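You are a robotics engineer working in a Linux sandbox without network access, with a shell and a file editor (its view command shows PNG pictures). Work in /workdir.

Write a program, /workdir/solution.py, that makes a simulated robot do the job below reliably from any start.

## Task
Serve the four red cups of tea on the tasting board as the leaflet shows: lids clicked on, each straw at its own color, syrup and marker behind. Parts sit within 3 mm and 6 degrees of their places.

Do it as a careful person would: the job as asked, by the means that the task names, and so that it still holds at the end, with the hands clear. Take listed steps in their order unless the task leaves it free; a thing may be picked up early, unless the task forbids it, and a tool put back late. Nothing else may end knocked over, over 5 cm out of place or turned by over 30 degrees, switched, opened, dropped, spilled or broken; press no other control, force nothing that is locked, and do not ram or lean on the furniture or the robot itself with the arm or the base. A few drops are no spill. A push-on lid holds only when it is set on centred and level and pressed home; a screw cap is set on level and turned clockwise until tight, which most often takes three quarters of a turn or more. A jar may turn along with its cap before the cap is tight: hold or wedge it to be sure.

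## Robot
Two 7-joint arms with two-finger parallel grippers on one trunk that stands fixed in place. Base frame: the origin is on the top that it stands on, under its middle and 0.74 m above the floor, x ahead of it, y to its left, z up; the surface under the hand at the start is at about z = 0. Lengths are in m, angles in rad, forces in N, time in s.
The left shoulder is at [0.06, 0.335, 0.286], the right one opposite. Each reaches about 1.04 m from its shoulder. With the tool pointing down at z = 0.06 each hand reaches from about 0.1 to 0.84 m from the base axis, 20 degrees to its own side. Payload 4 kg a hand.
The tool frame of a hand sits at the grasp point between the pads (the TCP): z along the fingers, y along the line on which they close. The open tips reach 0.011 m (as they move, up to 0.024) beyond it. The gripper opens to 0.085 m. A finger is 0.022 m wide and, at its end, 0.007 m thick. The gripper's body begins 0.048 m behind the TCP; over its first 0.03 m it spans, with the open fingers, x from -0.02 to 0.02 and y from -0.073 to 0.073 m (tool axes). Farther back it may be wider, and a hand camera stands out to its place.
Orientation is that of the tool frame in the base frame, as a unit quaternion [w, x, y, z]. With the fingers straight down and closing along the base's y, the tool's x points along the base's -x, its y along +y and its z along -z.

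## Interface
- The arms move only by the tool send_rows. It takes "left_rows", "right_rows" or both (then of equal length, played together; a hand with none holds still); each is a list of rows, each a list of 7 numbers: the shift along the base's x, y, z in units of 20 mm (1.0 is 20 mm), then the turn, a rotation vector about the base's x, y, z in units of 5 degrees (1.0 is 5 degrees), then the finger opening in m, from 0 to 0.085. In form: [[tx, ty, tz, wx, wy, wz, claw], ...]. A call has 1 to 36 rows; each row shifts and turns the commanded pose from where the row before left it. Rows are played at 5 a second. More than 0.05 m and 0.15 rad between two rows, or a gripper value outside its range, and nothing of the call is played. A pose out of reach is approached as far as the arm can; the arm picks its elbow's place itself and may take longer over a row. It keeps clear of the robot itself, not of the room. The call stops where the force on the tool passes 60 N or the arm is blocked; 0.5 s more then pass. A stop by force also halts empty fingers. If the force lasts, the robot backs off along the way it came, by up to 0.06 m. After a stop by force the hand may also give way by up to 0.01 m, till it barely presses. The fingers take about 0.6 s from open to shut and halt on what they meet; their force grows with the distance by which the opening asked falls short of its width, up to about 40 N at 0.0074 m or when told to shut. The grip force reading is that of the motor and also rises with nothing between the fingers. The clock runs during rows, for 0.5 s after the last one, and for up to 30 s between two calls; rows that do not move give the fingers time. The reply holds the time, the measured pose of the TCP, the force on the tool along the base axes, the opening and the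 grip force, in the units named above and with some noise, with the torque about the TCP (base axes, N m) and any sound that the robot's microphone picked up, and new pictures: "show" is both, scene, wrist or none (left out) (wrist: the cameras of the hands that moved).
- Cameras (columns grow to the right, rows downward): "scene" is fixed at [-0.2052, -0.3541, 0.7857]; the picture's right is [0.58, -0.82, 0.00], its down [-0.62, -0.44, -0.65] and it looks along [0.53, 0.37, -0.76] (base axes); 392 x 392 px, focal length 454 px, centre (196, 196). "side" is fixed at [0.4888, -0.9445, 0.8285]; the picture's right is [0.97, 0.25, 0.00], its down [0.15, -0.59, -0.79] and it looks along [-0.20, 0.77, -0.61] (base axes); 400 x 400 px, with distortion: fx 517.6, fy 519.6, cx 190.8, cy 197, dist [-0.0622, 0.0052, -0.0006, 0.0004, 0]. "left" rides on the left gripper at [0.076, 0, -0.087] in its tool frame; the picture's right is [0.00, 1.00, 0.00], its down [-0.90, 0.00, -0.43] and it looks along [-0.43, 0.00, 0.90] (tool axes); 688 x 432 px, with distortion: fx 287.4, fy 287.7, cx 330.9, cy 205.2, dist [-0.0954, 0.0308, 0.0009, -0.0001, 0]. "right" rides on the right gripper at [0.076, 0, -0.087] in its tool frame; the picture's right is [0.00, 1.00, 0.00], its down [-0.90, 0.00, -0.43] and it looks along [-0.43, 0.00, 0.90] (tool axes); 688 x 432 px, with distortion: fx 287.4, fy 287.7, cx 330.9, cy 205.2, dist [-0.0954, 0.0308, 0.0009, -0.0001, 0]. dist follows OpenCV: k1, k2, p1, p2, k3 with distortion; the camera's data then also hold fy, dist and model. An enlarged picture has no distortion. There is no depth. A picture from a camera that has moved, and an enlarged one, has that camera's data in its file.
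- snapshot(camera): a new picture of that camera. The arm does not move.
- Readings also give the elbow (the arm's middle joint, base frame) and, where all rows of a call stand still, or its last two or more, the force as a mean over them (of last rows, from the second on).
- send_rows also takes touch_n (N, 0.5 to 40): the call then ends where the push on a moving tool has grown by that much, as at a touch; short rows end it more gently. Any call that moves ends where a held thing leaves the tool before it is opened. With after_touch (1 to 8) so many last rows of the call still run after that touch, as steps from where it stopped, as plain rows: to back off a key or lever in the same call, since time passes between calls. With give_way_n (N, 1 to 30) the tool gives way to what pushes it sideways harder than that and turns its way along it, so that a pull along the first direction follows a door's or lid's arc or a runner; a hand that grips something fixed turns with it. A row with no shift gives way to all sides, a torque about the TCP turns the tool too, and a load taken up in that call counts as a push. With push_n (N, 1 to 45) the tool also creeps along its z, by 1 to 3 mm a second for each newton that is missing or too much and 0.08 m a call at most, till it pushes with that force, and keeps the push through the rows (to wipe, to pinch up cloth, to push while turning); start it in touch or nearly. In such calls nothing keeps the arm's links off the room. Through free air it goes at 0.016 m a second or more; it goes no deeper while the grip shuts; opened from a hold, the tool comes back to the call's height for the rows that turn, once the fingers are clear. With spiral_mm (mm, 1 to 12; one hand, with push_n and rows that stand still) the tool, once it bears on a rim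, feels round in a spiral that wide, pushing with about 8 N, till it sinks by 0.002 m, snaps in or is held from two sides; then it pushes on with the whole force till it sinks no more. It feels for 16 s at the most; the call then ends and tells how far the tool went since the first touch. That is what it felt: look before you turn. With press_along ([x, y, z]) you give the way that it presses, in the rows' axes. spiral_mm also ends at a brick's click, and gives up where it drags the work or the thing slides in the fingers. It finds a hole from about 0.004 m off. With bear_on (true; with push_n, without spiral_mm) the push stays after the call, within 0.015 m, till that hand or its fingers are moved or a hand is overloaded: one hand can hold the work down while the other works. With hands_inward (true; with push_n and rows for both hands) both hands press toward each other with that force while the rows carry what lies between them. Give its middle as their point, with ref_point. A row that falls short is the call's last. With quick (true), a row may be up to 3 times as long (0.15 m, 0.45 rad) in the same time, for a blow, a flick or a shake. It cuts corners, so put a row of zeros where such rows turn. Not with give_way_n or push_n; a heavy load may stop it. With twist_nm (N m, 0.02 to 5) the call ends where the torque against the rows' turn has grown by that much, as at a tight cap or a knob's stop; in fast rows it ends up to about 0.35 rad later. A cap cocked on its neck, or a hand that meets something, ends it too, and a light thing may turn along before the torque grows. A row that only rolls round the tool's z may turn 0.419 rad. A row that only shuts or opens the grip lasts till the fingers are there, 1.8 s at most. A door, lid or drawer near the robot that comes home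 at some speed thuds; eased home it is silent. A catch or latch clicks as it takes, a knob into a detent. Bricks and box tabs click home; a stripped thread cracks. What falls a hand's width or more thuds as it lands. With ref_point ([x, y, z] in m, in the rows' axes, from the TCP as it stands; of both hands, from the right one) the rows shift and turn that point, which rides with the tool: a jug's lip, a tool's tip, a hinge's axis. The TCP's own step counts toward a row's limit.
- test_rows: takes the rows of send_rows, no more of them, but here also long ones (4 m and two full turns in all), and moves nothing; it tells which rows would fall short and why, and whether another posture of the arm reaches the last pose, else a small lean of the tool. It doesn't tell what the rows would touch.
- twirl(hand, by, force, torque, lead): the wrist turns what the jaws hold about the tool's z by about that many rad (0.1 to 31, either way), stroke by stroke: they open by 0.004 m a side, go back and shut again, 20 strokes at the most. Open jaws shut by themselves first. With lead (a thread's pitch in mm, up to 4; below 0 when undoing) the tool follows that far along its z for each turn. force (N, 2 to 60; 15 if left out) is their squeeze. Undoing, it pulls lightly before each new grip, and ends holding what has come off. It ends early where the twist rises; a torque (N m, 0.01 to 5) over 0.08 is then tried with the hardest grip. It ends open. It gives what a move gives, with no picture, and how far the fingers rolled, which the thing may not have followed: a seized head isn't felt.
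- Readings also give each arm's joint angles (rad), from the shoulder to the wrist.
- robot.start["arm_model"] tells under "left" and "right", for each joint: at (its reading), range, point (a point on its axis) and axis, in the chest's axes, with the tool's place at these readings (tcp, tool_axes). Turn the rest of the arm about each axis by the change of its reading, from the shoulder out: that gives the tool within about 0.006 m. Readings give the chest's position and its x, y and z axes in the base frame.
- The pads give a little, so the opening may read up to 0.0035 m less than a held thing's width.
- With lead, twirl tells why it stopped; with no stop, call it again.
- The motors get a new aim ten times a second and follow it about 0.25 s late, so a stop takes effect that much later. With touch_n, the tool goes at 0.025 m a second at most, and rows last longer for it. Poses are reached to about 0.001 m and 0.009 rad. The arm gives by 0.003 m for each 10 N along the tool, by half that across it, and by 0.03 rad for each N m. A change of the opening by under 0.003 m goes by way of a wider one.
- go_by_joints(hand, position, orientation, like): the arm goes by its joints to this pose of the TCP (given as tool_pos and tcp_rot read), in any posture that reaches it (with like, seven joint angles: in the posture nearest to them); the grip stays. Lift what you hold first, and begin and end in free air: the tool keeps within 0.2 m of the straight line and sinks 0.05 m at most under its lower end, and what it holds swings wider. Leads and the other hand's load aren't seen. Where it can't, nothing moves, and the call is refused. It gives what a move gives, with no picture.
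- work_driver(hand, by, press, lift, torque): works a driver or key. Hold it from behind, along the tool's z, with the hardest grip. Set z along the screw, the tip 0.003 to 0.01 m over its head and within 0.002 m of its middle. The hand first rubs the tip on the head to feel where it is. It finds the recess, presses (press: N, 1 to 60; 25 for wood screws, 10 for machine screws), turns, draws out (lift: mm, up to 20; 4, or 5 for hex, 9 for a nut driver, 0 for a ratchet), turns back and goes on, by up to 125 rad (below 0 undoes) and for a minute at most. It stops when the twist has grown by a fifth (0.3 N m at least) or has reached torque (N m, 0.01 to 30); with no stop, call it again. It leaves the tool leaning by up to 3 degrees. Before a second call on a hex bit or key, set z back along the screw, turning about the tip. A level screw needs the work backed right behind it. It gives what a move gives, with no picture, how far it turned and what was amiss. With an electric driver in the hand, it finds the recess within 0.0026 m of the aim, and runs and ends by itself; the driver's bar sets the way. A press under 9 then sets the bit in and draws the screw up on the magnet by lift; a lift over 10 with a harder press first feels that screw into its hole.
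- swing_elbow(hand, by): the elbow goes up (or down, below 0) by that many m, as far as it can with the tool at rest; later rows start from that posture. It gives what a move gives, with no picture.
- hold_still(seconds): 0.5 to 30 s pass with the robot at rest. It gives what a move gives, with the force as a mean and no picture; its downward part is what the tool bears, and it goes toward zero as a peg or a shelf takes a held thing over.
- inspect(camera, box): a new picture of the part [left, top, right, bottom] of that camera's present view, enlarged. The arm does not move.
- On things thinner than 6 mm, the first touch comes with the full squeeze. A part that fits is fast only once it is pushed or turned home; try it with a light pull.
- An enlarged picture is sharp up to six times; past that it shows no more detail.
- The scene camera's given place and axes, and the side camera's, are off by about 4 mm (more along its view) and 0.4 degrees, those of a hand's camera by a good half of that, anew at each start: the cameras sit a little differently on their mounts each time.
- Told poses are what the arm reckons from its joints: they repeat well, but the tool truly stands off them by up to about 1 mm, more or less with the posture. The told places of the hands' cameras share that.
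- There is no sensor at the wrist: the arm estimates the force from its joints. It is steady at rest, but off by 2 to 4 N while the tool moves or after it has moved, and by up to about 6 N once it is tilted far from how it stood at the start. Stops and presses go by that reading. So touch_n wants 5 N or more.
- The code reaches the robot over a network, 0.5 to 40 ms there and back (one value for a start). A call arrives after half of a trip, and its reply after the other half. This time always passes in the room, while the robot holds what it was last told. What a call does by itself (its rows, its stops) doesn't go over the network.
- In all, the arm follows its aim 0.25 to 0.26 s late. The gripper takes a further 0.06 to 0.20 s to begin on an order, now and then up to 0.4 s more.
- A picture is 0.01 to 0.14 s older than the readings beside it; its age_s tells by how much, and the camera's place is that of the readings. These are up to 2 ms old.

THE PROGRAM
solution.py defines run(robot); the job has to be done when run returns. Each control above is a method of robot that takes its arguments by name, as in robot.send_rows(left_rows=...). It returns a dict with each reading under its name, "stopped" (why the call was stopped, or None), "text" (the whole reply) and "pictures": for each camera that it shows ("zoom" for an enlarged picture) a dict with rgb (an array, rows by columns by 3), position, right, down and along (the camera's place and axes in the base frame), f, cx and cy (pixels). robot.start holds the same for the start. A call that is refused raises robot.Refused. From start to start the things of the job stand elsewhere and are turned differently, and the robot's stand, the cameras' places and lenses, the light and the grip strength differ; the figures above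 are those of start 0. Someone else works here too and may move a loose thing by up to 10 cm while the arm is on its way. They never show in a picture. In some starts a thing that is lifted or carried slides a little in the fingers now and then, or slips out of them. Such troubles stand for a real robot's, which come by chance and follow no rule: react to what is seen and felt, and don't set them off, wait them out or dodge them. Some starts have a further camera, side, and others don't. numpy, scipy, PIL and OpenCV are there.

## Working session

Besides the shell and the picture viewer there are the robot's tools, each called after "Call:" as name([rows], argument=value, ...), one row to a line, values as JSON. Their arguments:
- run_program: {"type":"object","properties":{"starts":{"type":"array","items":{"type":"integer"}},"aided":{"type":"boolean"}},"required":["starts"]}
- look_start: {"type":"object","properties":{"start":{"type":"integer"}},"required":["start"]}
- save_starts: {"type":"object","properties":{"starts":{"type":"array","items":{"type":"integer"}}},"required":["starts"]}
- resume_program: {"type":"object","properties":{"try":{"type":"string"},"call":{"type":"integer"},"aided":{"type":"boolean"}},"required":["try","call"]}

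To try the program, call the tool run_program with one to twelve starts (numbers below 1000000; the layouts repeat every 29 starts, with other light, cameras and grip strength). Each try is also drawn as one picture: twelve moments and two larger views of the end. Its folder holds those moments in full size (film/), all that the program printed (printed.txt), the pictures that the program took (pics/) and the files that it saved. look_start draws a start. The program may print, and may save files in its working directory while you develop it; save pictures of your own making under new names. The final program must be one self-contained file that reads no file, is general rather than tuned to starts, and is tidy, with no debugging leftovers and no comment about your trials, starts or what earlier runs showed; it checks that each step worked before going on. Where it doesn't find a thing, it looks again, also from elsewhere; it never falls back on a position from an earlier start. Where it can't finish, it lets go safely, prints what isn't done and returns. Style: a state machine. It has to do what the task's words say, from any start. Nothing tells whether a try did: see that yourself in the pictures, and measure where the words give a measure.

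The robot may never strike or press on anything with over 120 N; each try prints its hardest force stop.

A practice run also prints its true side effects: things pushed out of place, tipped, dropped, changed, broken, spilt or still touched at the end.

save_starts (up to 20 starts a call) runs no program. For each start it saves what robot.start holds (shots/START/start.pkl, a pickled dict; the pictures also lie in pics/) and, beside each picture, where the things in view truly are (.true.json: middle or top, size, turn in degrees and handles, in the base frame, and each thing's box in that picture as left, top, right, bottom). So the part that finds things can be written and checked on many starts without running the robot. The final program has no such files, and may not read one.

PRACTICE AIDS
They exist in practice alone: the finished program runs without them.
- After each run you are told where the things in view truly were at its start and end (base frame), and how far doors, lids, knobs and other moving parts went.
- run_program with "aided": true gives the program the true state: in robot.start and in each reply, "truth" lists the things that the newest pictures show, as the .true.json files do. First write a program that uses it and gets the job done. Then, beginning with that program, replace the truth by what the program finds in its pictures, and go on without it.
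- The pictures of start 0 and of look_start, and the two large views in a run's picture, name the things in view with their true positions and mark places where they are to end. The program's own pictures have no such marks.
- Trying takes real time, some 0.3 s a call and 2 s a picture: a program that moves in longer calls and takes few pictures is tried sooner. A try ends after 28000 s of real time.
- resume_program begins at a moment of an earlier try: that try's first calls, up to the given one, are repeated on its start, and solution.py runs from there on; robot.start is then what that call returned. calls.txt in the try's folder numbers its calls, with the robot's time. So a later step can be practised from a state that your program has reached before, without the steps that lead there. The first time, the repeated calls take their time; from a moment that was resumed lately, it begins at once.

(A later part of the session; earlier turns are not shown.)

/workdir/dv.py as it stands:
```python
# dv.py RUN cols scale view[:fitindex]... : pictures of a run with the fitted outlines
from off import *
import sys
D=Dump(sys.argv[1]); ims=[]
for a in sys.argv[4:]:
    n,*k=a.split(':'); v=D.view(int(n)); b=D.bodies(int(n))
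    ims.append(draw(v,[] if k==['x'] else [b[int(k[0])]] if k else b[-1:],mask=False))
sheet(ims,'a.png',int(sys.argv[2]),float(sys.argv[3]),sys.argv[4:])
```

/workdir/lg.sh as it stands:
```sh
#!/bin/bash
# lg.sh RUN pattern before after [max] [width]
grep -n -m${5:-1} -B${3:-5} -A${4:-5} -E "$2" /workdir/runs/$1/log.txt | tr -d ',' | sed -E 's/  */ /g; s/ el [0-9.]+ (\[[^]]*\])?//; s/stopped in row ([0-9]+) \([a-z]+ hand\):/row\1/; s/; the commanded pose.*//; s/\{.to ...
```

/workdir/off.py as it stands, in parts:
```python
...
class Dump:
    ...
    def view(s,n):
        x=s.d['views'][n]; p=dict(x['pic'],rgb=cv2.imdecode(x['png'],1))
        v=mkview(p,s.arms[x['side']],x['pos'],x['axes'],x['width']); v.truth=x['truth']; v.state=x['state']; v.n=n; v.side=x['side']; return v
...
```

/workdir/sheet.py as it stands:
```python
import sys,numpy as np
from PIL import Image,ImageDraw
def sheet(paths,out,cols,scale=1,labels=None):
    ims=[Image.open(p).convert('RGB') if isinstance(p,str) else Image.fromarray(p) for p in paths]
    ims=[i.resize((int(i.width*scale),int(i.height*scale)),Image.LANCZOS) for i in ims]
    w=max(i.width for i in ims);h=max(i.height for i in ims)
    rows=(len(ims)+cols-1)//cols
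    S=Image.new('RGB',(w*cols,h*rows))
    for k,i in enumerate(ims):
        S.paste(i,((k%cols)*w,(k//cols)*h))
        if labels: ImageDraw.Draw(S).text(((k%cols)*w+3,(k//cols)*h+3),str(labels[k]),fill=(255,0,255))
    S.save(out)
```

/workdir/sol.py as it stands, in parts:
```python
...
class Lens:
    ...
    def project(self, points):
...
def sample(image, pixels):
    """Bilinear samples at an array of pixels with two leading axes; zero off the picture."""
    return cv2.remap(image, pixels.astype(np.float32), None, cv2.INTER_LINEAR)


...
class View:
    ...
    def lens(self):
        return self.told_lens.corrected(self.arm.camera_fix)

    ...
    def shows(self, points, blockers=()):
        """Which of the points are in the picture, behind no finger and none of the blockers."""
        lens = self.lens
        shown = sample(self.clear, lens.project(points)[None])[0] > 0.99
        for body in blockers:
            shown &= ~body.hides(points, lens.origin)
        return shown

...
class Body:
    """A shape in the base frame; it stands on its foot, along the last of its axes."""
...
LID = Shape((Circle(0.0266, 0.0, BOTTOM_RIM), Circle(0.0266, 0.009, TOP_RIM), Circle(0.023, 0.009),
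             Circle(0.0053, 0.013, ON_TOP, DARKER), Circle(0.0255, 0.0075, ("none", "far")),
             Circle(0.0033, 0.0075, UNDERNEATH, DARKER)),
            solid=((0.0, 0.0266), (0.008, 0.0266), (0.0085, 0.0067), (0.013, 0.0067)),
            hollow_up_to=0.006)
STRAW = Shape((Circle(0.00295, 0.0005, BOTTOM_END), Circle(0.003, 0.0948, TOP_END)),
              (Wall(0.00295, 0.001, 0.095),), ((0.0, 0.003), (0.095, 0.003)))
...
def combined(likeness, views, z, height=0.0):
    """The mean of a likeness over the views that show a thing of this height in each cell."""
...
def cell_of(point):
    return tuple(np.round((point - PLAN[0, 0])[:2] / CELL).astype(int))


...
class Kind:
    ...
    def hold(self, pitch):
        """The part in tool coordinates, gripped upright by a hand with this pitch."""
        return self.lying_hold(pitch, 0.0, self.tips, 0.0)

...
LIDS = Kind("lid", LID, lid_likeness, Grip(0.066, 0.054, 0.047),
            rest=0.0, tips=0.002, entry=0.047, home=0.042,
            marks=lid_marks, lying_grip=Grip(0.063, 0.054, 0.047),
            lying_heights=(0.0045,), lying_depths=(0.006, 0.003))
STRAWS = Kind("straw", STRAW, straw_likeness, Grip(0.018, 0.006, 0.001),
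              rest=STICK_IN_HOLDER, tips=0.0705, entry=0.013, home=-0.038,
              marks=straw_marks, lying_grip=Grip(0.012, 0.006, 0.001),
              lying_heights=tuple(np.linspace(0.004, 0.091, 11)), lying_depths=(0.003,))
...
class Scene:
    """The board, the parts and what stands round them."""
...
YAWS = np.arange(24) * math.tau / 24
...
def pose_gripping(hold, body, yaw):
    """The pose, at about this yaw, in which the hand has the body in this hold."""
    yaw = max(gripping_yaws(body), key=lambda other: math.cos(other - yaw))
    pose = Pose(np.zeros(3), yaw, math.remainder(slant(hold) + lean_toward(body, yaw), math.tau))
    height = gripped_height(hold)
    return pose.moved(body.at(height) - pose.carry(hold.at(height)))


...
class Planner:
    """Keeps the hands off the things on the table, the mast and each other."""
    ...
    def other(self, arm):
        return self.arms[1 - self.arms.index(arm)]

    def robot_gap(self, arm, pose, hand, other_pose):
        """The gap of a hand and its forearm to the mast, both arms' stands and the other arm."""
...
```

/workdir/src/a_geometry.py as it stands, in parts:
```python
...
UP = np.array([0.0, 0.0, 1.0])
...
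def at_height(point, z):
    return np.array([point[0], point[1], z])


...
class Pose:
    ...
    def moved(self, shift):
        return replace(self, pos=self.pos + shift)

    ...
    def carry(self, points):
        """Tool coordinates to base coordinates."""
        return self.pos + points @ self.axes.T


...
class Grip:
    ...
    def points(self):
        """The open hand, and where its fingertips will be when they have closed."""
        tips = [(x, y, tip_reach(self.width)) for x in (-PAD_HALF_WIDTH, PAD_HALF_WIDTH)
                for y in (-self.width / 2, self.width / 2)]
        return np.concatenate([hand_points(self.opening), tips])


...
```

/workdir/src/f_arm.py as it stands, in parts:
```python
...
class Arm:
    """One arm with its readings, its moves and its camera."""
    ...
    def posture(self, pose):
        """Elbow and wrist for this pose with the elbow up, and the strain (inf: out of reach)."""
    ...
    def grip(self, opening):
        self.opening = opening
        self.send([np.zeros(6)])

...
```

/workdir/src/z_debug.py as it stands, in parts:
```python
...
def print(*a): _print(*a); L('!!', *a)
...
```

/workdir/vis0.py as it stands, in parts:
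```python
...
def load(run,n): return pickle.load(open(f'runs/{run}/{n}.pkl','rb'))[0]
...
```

Call:
run_program(starts=[4,5,12], aided=true)

```text
start 4: the program ran to its end; ended at 583 s after 404 calls; force stops 0; side effects: none; picture: runs/024_start4/film.png
truly, at the start (base frame, m): tasting board middle [0.237, 0.003, 0.016], turned -92.0 degrees; sample cup middle [0.385, 0.218, 0.049], turned -90.0 degrees; reusable straw middle [0.395, -0.18, 0.055], turned -90.0 degrees; sample cup middle [0.385, 0.143, 0.049], turned -90.0 degrees; reusable straw middle [0.395, -0.108, 0.055], turned -90.0 degrees; sample cup middle [0.385, 0.068, 0.049], turned -90.0 degrees; reusable straw middle [0.395, -0.216, 0.055], turned -90.0 degrees; sample cup middle [0.385, -0.007, 0.049], turned -90.0 degrees; reusable straw middle [0.395, -0.144, 0.055], turned -90.0 degrees; syrup bottle middle [0.358, -0.186, 0.038], turned -104.0 degrees; order marker middle [0.395, -0.252, 0.057], turned -90.0 degrees; cup lid middle [0.143, -0.236, 0.007], turned -122.0 degrees; cup lid middle [0.108, 0.096, 0.007], turned -60.0 degrees; cup lid middle [0.281, -0.248, 0.007], turned -77.0 degrees; cup lid middle [0.183, 0.248, 0.007], turned -101.0 degrees; leaflet middle [0.551, 0.091, 0.133], turned -97.0 degrees
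truly, at the end (base frame, m): tasting board middle [0.237, 0.003, 0.016], turned -92.0 degrees; sample cup middle [0.214, 0.116, 0.043], turned 150.0 degrees; reusable straw middle [0.214, 0.116, 0.071], turned 180.0 degrees; sample cup middle [0.212, 0.042, 0.043], turned -92.0 degrees; reusable straw middle [0.212, 0.043, 0.071], turned -115.0 degrees; sample cup middle [0.209, -0.033, 0.043], turned -151.0 degrees; reusable straw middle [0.209, -0.033, 0.071], turned 0.0 degrees; sample cup middle [0.208, -0.108, 0.043], turned -44.0 degrees; reusable straw middle [0.208, -0.108, 0.071], turned 180.0 degrees; syrup bottle middle [0.282, 0.078, 0.052], turned 1.0 degrees; order marker middle [0.276, -0.074, 0.06], turned 90.0 degrees; cup lid middle [0.208, -0.108, 0.068], turned -108.0 degrees; cup lid middle [0.212, 0.042, 0.068], turned -135.0 degrees; cup lid middle [0.209, -0.033, 0.068], turned -17.0 degrees; cup lid middle [0.214, 0.116, 0.068], turned 84.0 degrees; thumb knob middle [0.235, 0.581, 0.123], turned -90.0 degrees
searches 0
calls 404 views 82 clock 583.3 cpu 44 setbacks 0

start 5: the program ran to its end; ended at 452 s after 338 calls; force stops 0; side effects: none; picture: runs/024_start5/film.png
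truly, at the start (base frame, m): tasting board middle [0.251, -0.293, 0.016], turned -85.0 degrees; sample cup middle [0.385, -0.082, 0.049], turned -90.0 degrees; reusable straw middle [0.395, -0.48, 0.055], turned -90.0 degrees; sample cup middle [0.385, -0.157, 0.049], turned -90.0 degrees; reusable straw middle [0.395, -0.408, 0.055], turned -90.0 degrees; sample cup middle [0.384, -0.231, 0.049], turned -94.0 degrees; reusable straw middle [0.395, -0.516, 0.055], turned -90.0 degrees; sample cup middle [0.385, -0.307, 0.049], turned -90.0 degrees; reusable straw middle [0.395, -0.444, 0.055], turned -90.0 degrees; syrup bottle middle [0.082, -0.625, 0.038], turned 169.0 degrees; order marker middle [0.395, -0.552, 0.057], turned -90.0 degrees; cup lid middle [0.068, -0.467, 0.007], turned -104.0 degrees; cup lid middle [0.067, -0.09, 0.007], turned -63.0 degrees; cup lid middle [0.213, -0.519, 0.007], turned -69.0 degrees; cup lid middle [0.254, -0.051, 0.007], turned -81.0 degrees; thumb knob middle [0.235, 0.169, 0.123], turned -90.0 degrees
truly, at the end (base frame, m): tasting board middle [0.251, -0.293, 0.016], turned -85.0 degrees; sample cup middle [0.217, -0.183, 0.043], turned -29.0 degrees; reusable straw middle [0.217, -0.182, 0.071], turned 0.0 degrees; sample cup middle [0.224, -0.258, 0.043], turned -154.0 degrees; reusable straw middle [0.223, -0.258, 0.071], turned 0.0 degrees; sample cup middle [0.229, -0.332, 0.043], turned -94.0 degrees; reusable straw middle [0.395, -0.516, 0.055], turned -90.0 degrees; sample cup middle [0.235, -0.408, 0.043], turned -90.0 degrees; reusable straw middle [0.235, -0.408, 0.071], turned -75.0 degrees; syrup bottle middle [0.286, -0.215, 0.052], turned -71.0 degrees; order marker middle [0.301, -0.363, 0.06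], turned -30.0 degrees; cup lid middle [0.068, -0.467, 0.007], turned -104.0 degrees; cup lid middle [0.224, -0.258, 0.068], turned 42.0 degrees; cup lid middle [0.235, -0.408, 0.068], turned -39.0 degrees; cup lid middle [0.217, -0.183, 0.068], turned -95.0 degrees; muddler middle [0.26, -0.823, 0.053], turned -90.0 degrees
not done: the lid at blue
not done: the blue straw
searches 0
calls 338 views 72 clock 452.3 cpu 32 setbacks 0

start 12: the program ran to its end; ended at 675 s after 440 calls; force stops 0; side effects: none; picture: runs/024_start12/film.png
truly, at the start (base frame, m): tasting board middle [0.15, 0.016, 0.016], turned -91.0 degrees; sample cup middle [0.335, 0.218, 0.049], turned -90.0 degrees; reusable straw middle [0.345, -0.18, 0.055], turned -90.0 degrees; sample cup middle [0.335, 0.142, 0.049], turned -92.0 degrees; reusable straw middle [0.345, -0.108, 0.055], turned -90.0 degrees; sample cup middle [0.335, 0.068, 0.049], turned -90.0 degrees; reusable straw middle [0.345, -0.216, 0.055], turned -90.0 degrees; sample cup middle [0.335, -0.007, 0.049], turned -90.0 degrees; reusable straw middle [0.345, -0.144, 0.055], turned -90.0 degrees; syrup bottle middle [0.386, -0.072, 0.038], turned -170.0 degrees; order marker middle [0.345, -0.252, 0.057], turned -90.0 degrees; cup lid middle [0.073, -0.235, 0.007], turned -111.0 degrees; cup lid middle [0.013, 0.124, 0.007], turned -119.0 degrees; cup lid middle [0.271, -0.209, 0.007], turned 160.0 degrees; cup lid middle [0.231, 0.227, 0.007], turned -87.0 degrees; leaflet middle [0.529, 0.005, 0.133], turned -90.0 degrees
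truly, at the end (base frame, m): tasting board middle [0.15, 0.016, 0.016], turned -91.0 degrees; sample cup middle [0.127, 0.13, 0.043], turned 27.0 degrees; reusable straw middle [0.125, 0.055, 0.071], turned -60.0 degrees; sample cup middle [0.125, 0.055, 0.043], turned 70.0 degrees; reusable straw middle [0.345, -0.108, 0.055], turned -90.0 degrees; sample cup middle [0.123, -0.022, 0.043], turned -135.0 degrees; reusable straw middle [0.124, -0.021, 0.071], turned 180.0 degrees; sample cup middle [0.121, -0.097, 0.043], turned -78.0 degrees; reusable straw middle [0.121, -0.096, 0.071], turned -165.0 degrees; syrup bottle middle [0.194, 0.09, 0.052], turned -170.0 degrees; order marker middle [0.19, -0.061, 0.06], turned 105.0 degrees; cup lid middle [0.123, -0.022, 0.068], turned 159.0 degrees; cup lid middle [0.127, 0.13, 0.068], turned 16.0 degrees; cup lid middle [0.121, -0.097, 0.068], turned -126.0 degrees; cup lid middle [0.125, 0.055, 0.068], turned 107.0 degrees; bearing bridge middle [0.185, 0.525, 0.112], turned -90.0 degrees
not done: the green straw
searches 2
calls 440 views 94 clock 674.6 cpu 68 setbacks 0
```

```bash
cd /workdir && ./lg.sh 024_start12 "SEARCH" 8 70 1 170 | grep -v "^[0-9]*- *[0-9.]* #" | head -80
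```

```text
394- 485.4 fit straw [63] 0.81 [125.3 54.7 23.8] d [-0.1 -0.3 -0.7] lean [-0.6 -0.1] true [125.0 55.0 71.0] tilt 0 err [-0.2 -0.4 0.3]
395- 485.4 CHOOSE
397- 493.4 APPROACH the green straw right cost 0.8 yaw 0.0 slant 0.0 h 0.075 [343.4 -178.9 6.8] lean 0.0
399- 498.8 fit straw [64] -0.03 [343.0 -180.2 6.8] d [-0.4 -1.2 0.0] lean [0.0 0.0] true [345.0 -108.0 55.0] tilt 0 err [-2.0 -72.2 -0.7]
400: 498.8 SEARCH
405- 508.9 fit board [65 66 67] 0.87 [123.3 17.3 32.3] d [-0.9 1.0 0.3] lean [0.0 0.0] true [150.0 16.0 16.0] tilt 0 err [-26.7 1.3 16.3]
406- 508.9 fit straw [65 66 67] 0.45 [370.6 -420.0 114.9] d [0.3 -0.4 1.1] lean [-6.3 55.5] true [345.0 -108.0 55.0] tilt 0 err [20.4 -266.0 70.5]
407- 508.9 fit straw [65 66 67] 0.45 [371.2 -420.5 113.8] d [0.2 -0.6 1.4] lean [-7.2 55.0] true [345.0 -108.0 55.0] tilt 0 err [20.3 -266.9 70.7]
408- 508.9 fit straw [65 66 67] 0.44 [358.6 -329.8 139.1] d [0.4 -0.4 -1.8] lean [7.7 -54.6] true [345.0 -108.0 55.0] tilt 0 err [20.0 -267.1 71.2]
409- 508.9 fit straw [65 66 67] 0.44 [370.1 -413.1 116.1] d [-0.0 -0.6 0.4] lean [-6.7 55.3] true [345.0 -108.0 55.0] tilt 0 err [19.5 -259.2 72.2]
410- 508.9 fit straw [65 66 67] 0.43 [369.8 -416.5 116.7] d [-0.3 -2.7 1.0] lean [-6.8 55.3] true [345.0 -108.0 55.0] tilt 0 err [19.2 -262.6 72.8]
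411- 508.9 fit straw [65 66 67] 0.47 [357.7 -335.9 140.7] d [0.0 1.3 -0.4] lean [14.1 -47.9] true [345.0 -108.0 55.0] tilt 0 err [24.3 -267.6 62.4]
415- 524.5 fit straw [68 69 70] -0.04 [358.1 -335.2 140.8] d [0.4 0.7 0.1] lean [13.6 -48.0] true [345.0 -108.0 55.0] tilt 0 err [24.3 -267.0 62.5]
416- 524.5 fit straw [68 69 70] 0.53 [297.9 -390.3 124.3] d [-0.2 -0.5 -0.5] lean [28.6 -4.8] true [345.0 -108.0 55.0] tilt 0 err [-23.3 -286.2 28.4]
417- 524.5 fit straw [68 69 70] 0.58 [274.5 -401.9 6.9] d [-2.4 0.5 1.0] lean [38.2 4.5] true [345.0 -108.0 55.0] tilt 0 err [-38.9 -290.1 -12.9]
418- 524.5 fit straw [68 69 70] 0.59 [273.4 -401.9 6.5] d [-1.9 0.6 0.8] lean [39.1 4.4] true [345.0 -108.0 55.0] tilt 0 err [-39.2 -290.2 -14.0]
419- 524.5 fit straw [68 69 70] 0.53 [379.2 -392.0 110.6] d [0.2 -0.4 -1.1] lean [-39.0 -3.8] true [345.0 -108.0 55.0] tilt 0 err [1.8 -287.1 21.0]
420- 524.5 fit straw [68 69 70] 0.54 [378.6 -391.7 112.7] d [0.2 -0.6 -0.3] lean [-37.7 -3.9] true [345.0 -108.0 55.0] tilt 0 err [2.3 -287.0 22.1]
421- 524.5 fit straw [68 69 70] 0.58 [279.0 -401.5 10.3] d [-1.7 0.1 0.9] lean [39.0 4.5] true [345.0 -108.0 55.0] tilt 0 err [-33.7 -289.8 -10.2]
422- 524.5 fit straw [68 69 70] -0.04 [380.4 -415.0 94.7] d [-0.6 0.3 0.6] lean [-13.8 48.1] true [345.0 -108.0 55.0] tilt 0 err [24.0 -267.2 62.9]
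423- 524.5 fit straw [68 69 70] 0.53 [345.5 -398.2 42.5] d [1.3 0.3 0.2] lean [-28.5 4.8] true [345.0 -108.0 55.0] tilt 0 err [-23.1 -286.2 28.5]
424- 524.5 fit straw [68 69 70] 0.58 [337.8 -394.4 77.2] d [1.1 -0.6 -1.9] lean [-38.2 -4.5] true [345.0 -108.0 55.0] tilt 0 err [-38.8 -290.1 -13.0]
425- 524.5 fit straw [68 69 70] 0.59 [338.2 -394.6 75.3] d [0.5 -0.6 -1.5] lean [-39.2 -4.4] true [345.0 -108.0 55.0] tilt 0 err [-39.3 -290.2 -14.1]
426- 524.5 fit straw [68 69 70] 0.54 [317.3 -397.8 44.7] d [1.7 0.9 3.4] lean [38.6 3.8] true [345.0 -108.0 55.0] tilt 0 err [4.2 -286.7 24.7]
427- 524.5 fit straw [68 69 70] 0.54 [318.4 -397.9 44.0] d [1.5 0.7 3.0] lean [37.7 4.0] true [345.0 -108.0 55.0] tilt 0 err [4.7 -286.7 24.7]
428- 524.5 fit straw [68 69 70] 0.58 [343.9 -394.1 79.5] d [1.3 0.1 -1.5] lean [-39.1 -4.4] true [345.0 -108.0 55.0] tilt 0 err [-33.5 -289.8 -10.0]
429- 524.5 CHOOSE
430- 524.5 APPROACH the green straw right cost 1.9 yaw 3.25 slant 0.52 h 0.08 [273.4 -401.9 6.5] lean 0.76
432- 530.7 fit straw [71] 0.0 [273.4 -401.9 6.5] d [0.0 0.0 0.0] lean [39.1 4.4] true [345.0 -108.0 55.0] tilt 0 err [-39.2 -290.2 -14.0]
433- 530.7 SEARCH
438- 542.5 fit board [72 73 74] 0.0 [123.3 17.3 32.0] d [0.0 0.0 0.0] lean [0.0 0.0] true [150.0 16.0 16.0] tilt 0 err [-26.7 1.3 16.0]
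439- 542.5 fit board [72 73 74] 0.11 [347.4 -545.7 31.6] d [0.6 1.4 -0.4] lean [0.0 0.0] true [150.0 16.0 16.0] tilt 0 err [197.4 -561.7 15.7]
440- 542.5 fit board [72 73 74] 0.11 [347.9 -546.1 31.6] d [0.4 1.1 -0.4] lean [0.0 0.0] true [150.0 16.0 16.0] tilt 0 err [197.9 -562.1 15.7]
441- 542.5 fit straw [72 73 74] 0.0 [220.3 -560.0 26.0] d [0.0 0.0 0.0] lean [13.8 28.1] true [345.0 -108.0 55.0] tilt 0 err [-113.3 -428.7 10.8]
442- 542.5 fit straw [72 73 74] 0.0 [217.6 -566.0 16.0] d [0.0 0.0 0.0] lean [13.8 28.3] true [345.0 -108.0 55.0] tilt 0 err [-115.9 -434.6 0.7]
443- 542.5 fit straw [72 73 74] 0.0 [245.1 -509.2 112.4] d [0.0 0.0 0.0] lean [-13.7 -28.2] true [345.0 -108.0 55.0] tilt 0 err [-111.3 -424.5 17.6]
444- 542.5 fit straw [72 73 74] 0.0 [247.5 -505.7 117.5] d [0.0 0.0 0.0] lean [-13.8 -28.1] true [345.0 -108.0 55.0] tilt 0 err [-108.9 -421.1 22.7]
445- 542.5 fit straw [72 73 74] 0.0 [244.1 -511.2 109.6] d [0.0 0.0 0.0] lean [-13.4 -28.0] true [345.0 -108.0 55.0] tilt 0 err [-112.0 -426.4 14.7]
446- 542.5 fit straw [72 73 74] 0.0 [221.1 -557.5 30.3] d [0.0 0.0 0.0] lean [14.0 28.0] true [345.0 -108.0 55.0] tilt 0 err [-112.3 -426.3 15.1]
450- 557.5 fit board [75 76 77] 0.0 [123.3 17.3 32.0] d [0.0 0.0 0.0] lean [0.0 0.0] true [150.0 16.0 16.0] tilt 0 err [-26.7 1.3 16.0]
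451- 557.5 fit board [75 76 77] 0.1 [383.2 -554.6 31.7] d [1.2 -1.1 -0.3] lean [0.0 0.0] true [150.0 16.0 16.0] tilt 0 err [233.2 -570.6 15.7]
452- 557.5 fit board [75 76 77] 0.09 [383.6 -554.4 31.9] d [0.8 -0.9 -0.1] lean [0.0 0.0] true [150.0 16.0 16.0] tilt 0 err [233.6 -570.4 15.9]
453- 557.5 fit straw [75 76 77] 0.73 [627.3 -558.2 20.0] d [0.3 -0.2 -0.4] lean [18.3 -49.6] true [345.0 -108.0 55.0] tilt 0 err [297.5 -491.3 -53.4]
454- 557.5 fit straw [75 76 77] 0.54 [431.3 -522.4 5.0] d [0.1 -0.2 -3.0] lean [-0.8 -57.1] true [345.0 -108.0 55.0] tilt 0 err [85.7 -461.8 -53.8]
455- 557.5 fit straw [75 76 77] 0.54 [431.3 -523.1 4.7] d [-0.5 -0.6 -2.1] lean [-0.7 -57.2] true [345.0 -108.0 55.0] tilt 0 err [85.7 -462.5 -53.6]
456- 557.5 fit straw [75 76 77] 0.72 [629.8 -543.6 16.8] d [0.1 0.2 -0.8] lean [13.4 -53.3] true [345.0 -108.0 55.0] tilt 0 err [295.9 -479.8 -51.7]
457- 557.5 fit straw [75 76 77] 0.54 [430.7 -523.1 2.7] d [-0.6 -0.0 0.2] lean [-0.1 -57.3] true [345.0 -108.0 55.0] tilt 0 err [85.6 -462.5 -54.0]
458- 557.5 fit straw [75 76 77] 0.72 [629.4 -541.8 17.4] d [0.5 1.1 -1.1] lean [13.1 -53.6] true [345.0 -108.0 55.0] tilt 0 err [295.2 -478.3 -50.4]
462- 579.6 fit straw [78 79 80] 0.09 [627.3 -558.2 19.9] d [-0.0 0.0 -0.0] lean [18.4 -49.6] true [345.0 -108.0 55.0] tilt 0 err [297.6 -491.3 -53.3]
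463- 579.6 fit straw [78 79 80] 0.51 [622.7 -609.3 18.1] d [0.5 0.9 0.3] lean [41.9 -18.2] true [345.0 -108.0 55.0] tilt 0 err [312.5 -516.4 -65.5]
464- 579.6 fit straw [78 79 80] 0.5 [619.1 -611.2 21.2] d [0.5 1.0 0.3] lean [42.2 -17.1] true [345.0 -108.0 55.0] tilt 0 err [309.1 -517.3 -62.7]
465- 579.6 fit straw [78 79 80] 0.5 [620.5 -614.4 20.0] d [0.4 1.2 0.2] lean [42.7 -15.0] true [345.0 -108.0 55.0] tilt 0 err [310.9 -518.8 -64.2]
466- 579.6 fit straw [78 79 80] 0.51 [621.8 -613.3 18.9] d [0.5 1.1 0.2] lean [42.6 -15.6] true [345.0 -108.0 55.0] tilt 0 err [312.1 -518.3 -65.2]
467- 579.6 fit straw [78 79 80] 0.5 [621.5 -615.9 19.2] d [0.5 1.0 0.2] lean [42.8 -14.3] true [345.0 -108.0 55.0] tilt 0 err [312.0 -519.8 -65.1]
468- 579.6 fit straw [78 79 80] 0.5 [614.8 -608.5 24.7] d [0.5 0.9 0.3] lean [42.1 -17.7] true [345.0 -108.0 55.0] tilt 0 err [304.6 -515.2 -59.0]
469- 579.6 fit straw [78 79 80] 0.09 [657.9 -640.0 -16.5] d [0.2 0.3 0.3] lean [-18.5 49.5] true [345.0 -108.0 55.0] tilt 0 err [297.6 -491.0 -53.1]
470- 579.6 fit straw [78 79 80] 0.51 [692.3 -639.6 -39.2] d [-0.0 -0.7 0.2] lean [-41.9 18.1] true [345.0 -108.0 55.0] tilt 0 err [312.6 -516.6 -65.6]
```

```bash
cd /workdir && grep -E "part |fix " runs/024_start12/log.txt | cut -c1-120; grep -E "part straw" runs/021_start12/log.txt | cut -c1-120; sed -n '/def candidates/,/def take_stock/p' src_021/g_scene.py; python3 dv.py 024_start12 3 0.6 1:x 2:x 3:x 65:x 66:x 68:x
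```

```text
  40.0    fix right [0.4, -2.7, 1.2, -0.9, 0.6, -1.4] [0.87 1.   1.17]
  40.0    fix left [-1.9, 1.1, 2.0, 0.8, -2.7, -1.3] [0.91 0.99 1.11]
  40.0    part cup 1 [334.3, 141.9, 25.4]
  40.0    part cup 2 [334.3, 67.8, 25.0]
  40.0    part cup 0 [334.7, 217.3, 26.1]
  40.0    part cup 3 [334.3, -7.2, 25.6]
  40.0    part lid None [11.8, 125.6, 0.0]
  40.0    part lid None [230.7, 225.6, 2.2]
  40.0    part lid None [269.2, -207.4, 0.2]
  40.0    part lid None [74.1, -232.3, 1.9]
  40.0    part straw yellow [343.4, -178.9, 6.8]
  40.0    part straw green [343.4, -178.9, 6.8]
  40.0    part straw blue [344.9, -215.9, 5.9]
  40.0    part straw pink [344.4, -143.8, 7.0]
  40.0    part syrup bottle None [385.4, -71.7, 0.2]
  40.0    part marker None [344.1, -251.4, 6.8]
  40.4    part straw yellow [343.8, -107.7, 7.0]
  40.4    part straw green [345.4, -179.3, 6.0]
  40.4    part straw blue [345.4, -215.7, 5.8]
  40.4    part straw pink [346.0, -143.4, 6.4]
    def candidates(self, kind, views, count, near=None):
        """Parts of a kind that stand as they do when they wait, the clearest first."""
        scores = combined(kind.likeness, views, kind.rest + 0.7 * kind.shape.height)
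        if near is not None:
            scores[np.linalg.norm(PLAN - at_height(near, 0.0), axis=2) > 0.26] = 0
        found = []
        for channel, label in enumerate(HUES if kind is STRAWS else [None]):
            layer, fits = scores[..., channel], []
            for spot in peaks(layer, count + 4, max(0.1, 0.4 * layer.max())):
                seen = self.sight(kind, Body(kind.shape, at_height(spot, kind.rest)), views, 0.004,
                                  self.free_parts(kind))
                if seen.support > 0.33 and (kind is not SYRUP or bottle_paint(views, seen.body) > 0.3):
                    fits.append((seen.support + layer[cell_of(spot)], Part(kind, seen.body, label)))
            found += [part for _, part in sorted(fits, key=lambda pair: -pair[0])[:count]]
        return found

    def take_stock(self, views):
```

View /workdir/a.png

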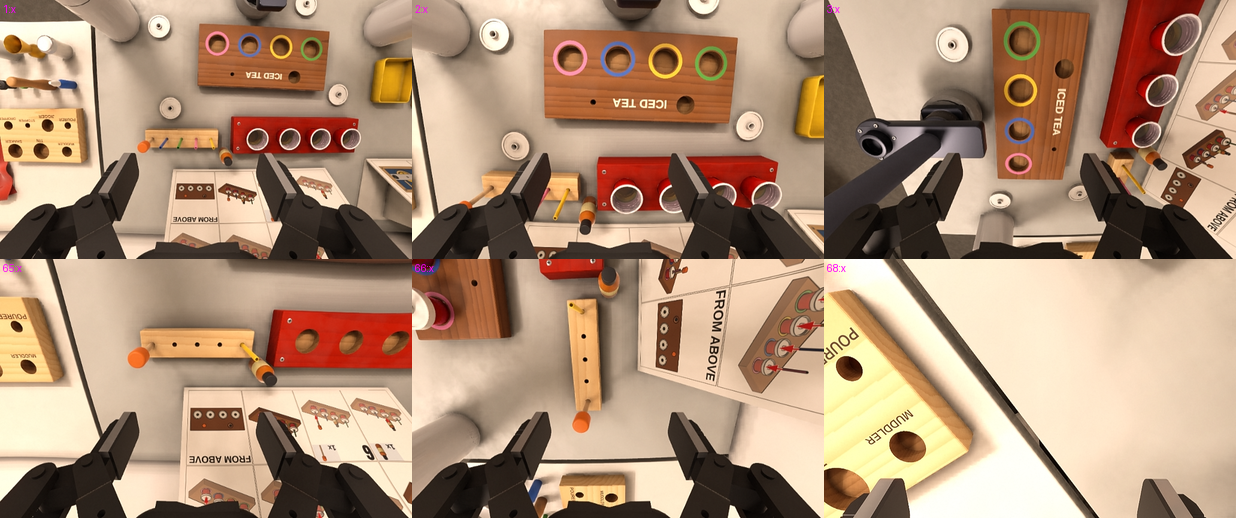

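```bash
cd /workdir && cat > t10.py <<'EOF'
from off import *
import sys, glob
for run in sys.argv[1:]:
    D=Dump(run); vs=[D.view(n) for n in range(len(D.d['views'])) if D.d['views'][n]['state']=='survey']
    T={}
    for v in vs:
        for t in v.truth:
            if 'straw' in t['name']: T[round(t['centre'][1],3)]=t
    sc=combined(straw_likeness,vs,STRAWS.rest,STRAW.height)
    print(run,len(vs))
    for y in sorted(T):
        t=T[y]; i,j=cell_of(np.array(t['centre'])); s=sc[i-2:i+3,j-2:j+3].max((0,1))
        pts=np.array([at_height(t['centre'],z) for z in np.linspace(0.04,0.095,8)])
        hs=[np.median(sample(v.hsv,v.lens.project(pts)[None])[0],0) for v in vs if v.shows(pts).all()]
        print('  ',y,s.round(2),[(int(h[0]),round(float(h[1]),2)) for h in hs][:5])
EOF
python3 t10.py 024_start12 024_start4 024_start5 021_start10 021_start11 021_start13 021_start14
```

```text
024_start12 9
   -0.216 [0.05 0.   0.53 0.01] [(251, 0.24), (234, 0.38), (235, 0.36)]
   -0.18 [ 0.71  0.66  0.   -0.  ] [(84, 0.5), (87, 0.52), (85, 0.58)]
   -0.144 [-0.01  0.    0.    0.58] [(344, 0.36), (344, 0.39), (346, 0.47)]
   -0.108 [0.78 0.   0.   0.  ] [(51, 0.63), (47, 0.7), (46, 0.85), (42, 0.75), (48, 0.87)]
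024_start4 9
   -0.216 [0.02 0.   0.74 0.02] [(242, 0.31), (247, 0.3), (225, 0.6), (242, 0.31), (225, 0.63)]
   -0.18 [ 0.42  0.57  0.   -0.  ] [(76, 0.55), (80, 0.54), (100, 0.65), (82, 0.59)]
   -0.144 [-0.    0.    0.    0.42] [(351, 0.41), (347, 0.41), (345, 0.52), (346, 0.56), (343, 0.47)]
   -0.108 [0.81 0.   0.   0.  ] [(42, 0.71), (43, 0.69), (43, 0.82), (42, 0.84), (41, 0.88)]
024_start5 9
   -0.516 [0.02 0.04 0.44 0.  ] [(230, 0.2), (258, 0.2), (224, 0.57), (236, 0.33)]
   -0.48 [0.31 0.7  0.01 0.  ] [(75, 0.52), (80, 0.47), (89, 0.63), (84, 0.5), (105, 0.56)]
   -0.444 [0.01 0.   0.   0.44] [(293, 0.44), (346, 0.38), (344, 0.52), (346, 0.55), (350, 0.48)]
   -0.408 [0.73 0.   0.   0.  ] [(40, 0.75), (44, 0.68), (44, 0.85), (43, 0.87), (40, 0.71)]
021_start10 9
   -0.266 [0.04 0.   0.64 0.  ] [(235, 0.36), (244, 0.24), (228, 0.19)]
   -0.23 [0.5  0.51 0.   0.  ] [(79, 0.55), (78, 0.5), (72, 0.49)]
   -0.194 [-0.01  0.    0.    0.37] [(338, 0.43), (347, 0.4), (343, 0.52), (281, 0.44)]
   -0.158 [0.8 0.  0.  0. ] [(43, 0.72), (43, 0.73), (44, 0.85), (41, 0.81), (40, 0.73)]
021_start11 9
   -0.316 [-0.01  0.    0.89  0.  ] [(229, 0.47), (226, 0.52)]
   -0.28 [0.22 0.87 0.   0.  ] [(94, 0.56), (88, 0.6)]
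   -0.244 [-0.   0.   0.   0.7] [(341, 0.43), (343, 0.41), (344, 0.47)]
   -0.208 [0.78 0.   0.   0.  ] [(46, 0.76), (47, 0.74), (45, 0.86), (43, 0.78)]
021_start13 9
   -0.216 [-0.   0.   0.8  0. ] [(234, 0.38), (241, 0.29), (237, 0.33), (225, 0.61)]
   -0.18 [0.4  0.69 0.   0.  ] [(87, 0.53), (81, 0.49), (81, 0.54)]
   -0.144 [-0.    0.    0.    0.33] [(347, 0.42), (350, 0.4), (345, 0.53), (346, 0.45)]
   -0.108 [0.82 0.   0.   0.  ] [(44, 0.71), (45, 0.72), (44, 0.83), (42, 0.87), (42, 0.72)]
021_start14 9
   -0.216 [-0.    0.05  0.46  0.01] [(259, 0.2), (246, 0.26), (227, 0.52), (223, 0.65)]
   -0.18 [0.41 0.44 0.   0.02] [(77, 0.45), (77, 0.45), (92, 0.58)]
   -0.144 [0.01 0.   0.   0.28] [(350, 0.37), (325, 0.36), (342, 0.53), (346, 0.46)]
   -0.108 [0.81 0.   0.   0.  ] [(45, 0.65), (45, 0.64), (46, 0.77), (43, 0.76), (46, 0.83)]
```

```bash
cd /workdir && grep -E "part lid|APPROACH the lid" runs/024_start5/log.txt | cut -c1-140; cat > t11.py <<'EOF'
from off import *
import pickle
class R: 
    start=pickle.load(open('shots/5/start.pkl','rb'))
R.start['stopped']=None; R.start['text']=''
arms=[Arm(R,'right'),Arm(R,'left')]; S=Scene(); P=Planner(S,arms)
body=Body(LID,np.array([0.068,-0.467,0.0]))
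for arm in arms:
  for pitch in (-0.3,-0.15,0,0.15,0.3,0.42,0.52):
    row=[]
    for yaw in YAWS:
        pose=pose_gripping(LIDS.hold(pitch),body,yaw); above=pose.moved(0.09*UP)
        a,b=arm.posture(pose)[2],arm.posture(above)[2]
        g=min(P.robot_gap(arm,p,p.carry(LIDS.grip.points[::3]),P.other(arm).rest) for p in (pose,above))
        if a<math.inf or b<math.inf: row.append((round(yaw,1),round(a,1),round(b,1),round(g*1000)))
    print(arm.side,pitch,[tuple(float(x) for x in r) for r in row])
EOF
python3 t11.py
```

```text
  59.2    part lid None [212.3, -518.2, 0.2]
  59.2    part lid None [251.9, -51.8, 1.1]
  59.2    part lid None [65.9, -89.5, -0.8]
  59.2    part lid None [70.1, -465.2, 0.0]
 170.7 APPROACH the lid at green left cost 0.1 yaw 1.31 slant 0.0 h 0.002 [251.9, -51.8, 1.1] lean 0.0
 204.8 APPROACH the lid at yellow left cost 1.4 yaw 5.5 slant 0.42 h 0.007 [65.9, -89.5, -0.8] lean 0.0
 254.7 APPROACH the lid at pink right cost 2.8 yaw 4.45 slant 0.3 h 0.006 [212.3, -518.2, 0.2] lean 0.0
right -0.3 [(1.6, inf, 0.8, 59.0)]
right -0.15 []
right 0 []
right 0.15 []
right 0.3 []
right 0.42 []
right 0.52 []
left -0.3 [(5.0, 1.7, inf, -91.0)]
left -0.15 []
left 0 []
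left 0.15 []
left 0.3 [(1.3, 1.3, inf, -103.0), (1.6, 1.2, inf, -112.0), (1.8, 1.3, inf, -91.0)]
left 0.42 [(1.0, 0.8, 1.0, -60.0), (1.3, 0.4, 0.6, -84.0), (1.6, 0.3, 0.5, -112.0), (1.8, 0.4, 0.6, -93.0), (2.1, 0.9, 1.1, -63.0), (2.4, 1.5, inf, -38.0)]
left 0.52 [(0.8, 0.9, 1.1, -25.0), (1.0, 0.2, 0.4, -54.0), (1.3, 0.0, 0.0, -84.0), (1.6, 0.2, 0.0, -115.0), (1.8, 0.0, 0.0, -93.0), (2.1, 0.3, 0.5, -62.0), (2.4, 1.2, 1.3, -32.0)]
```

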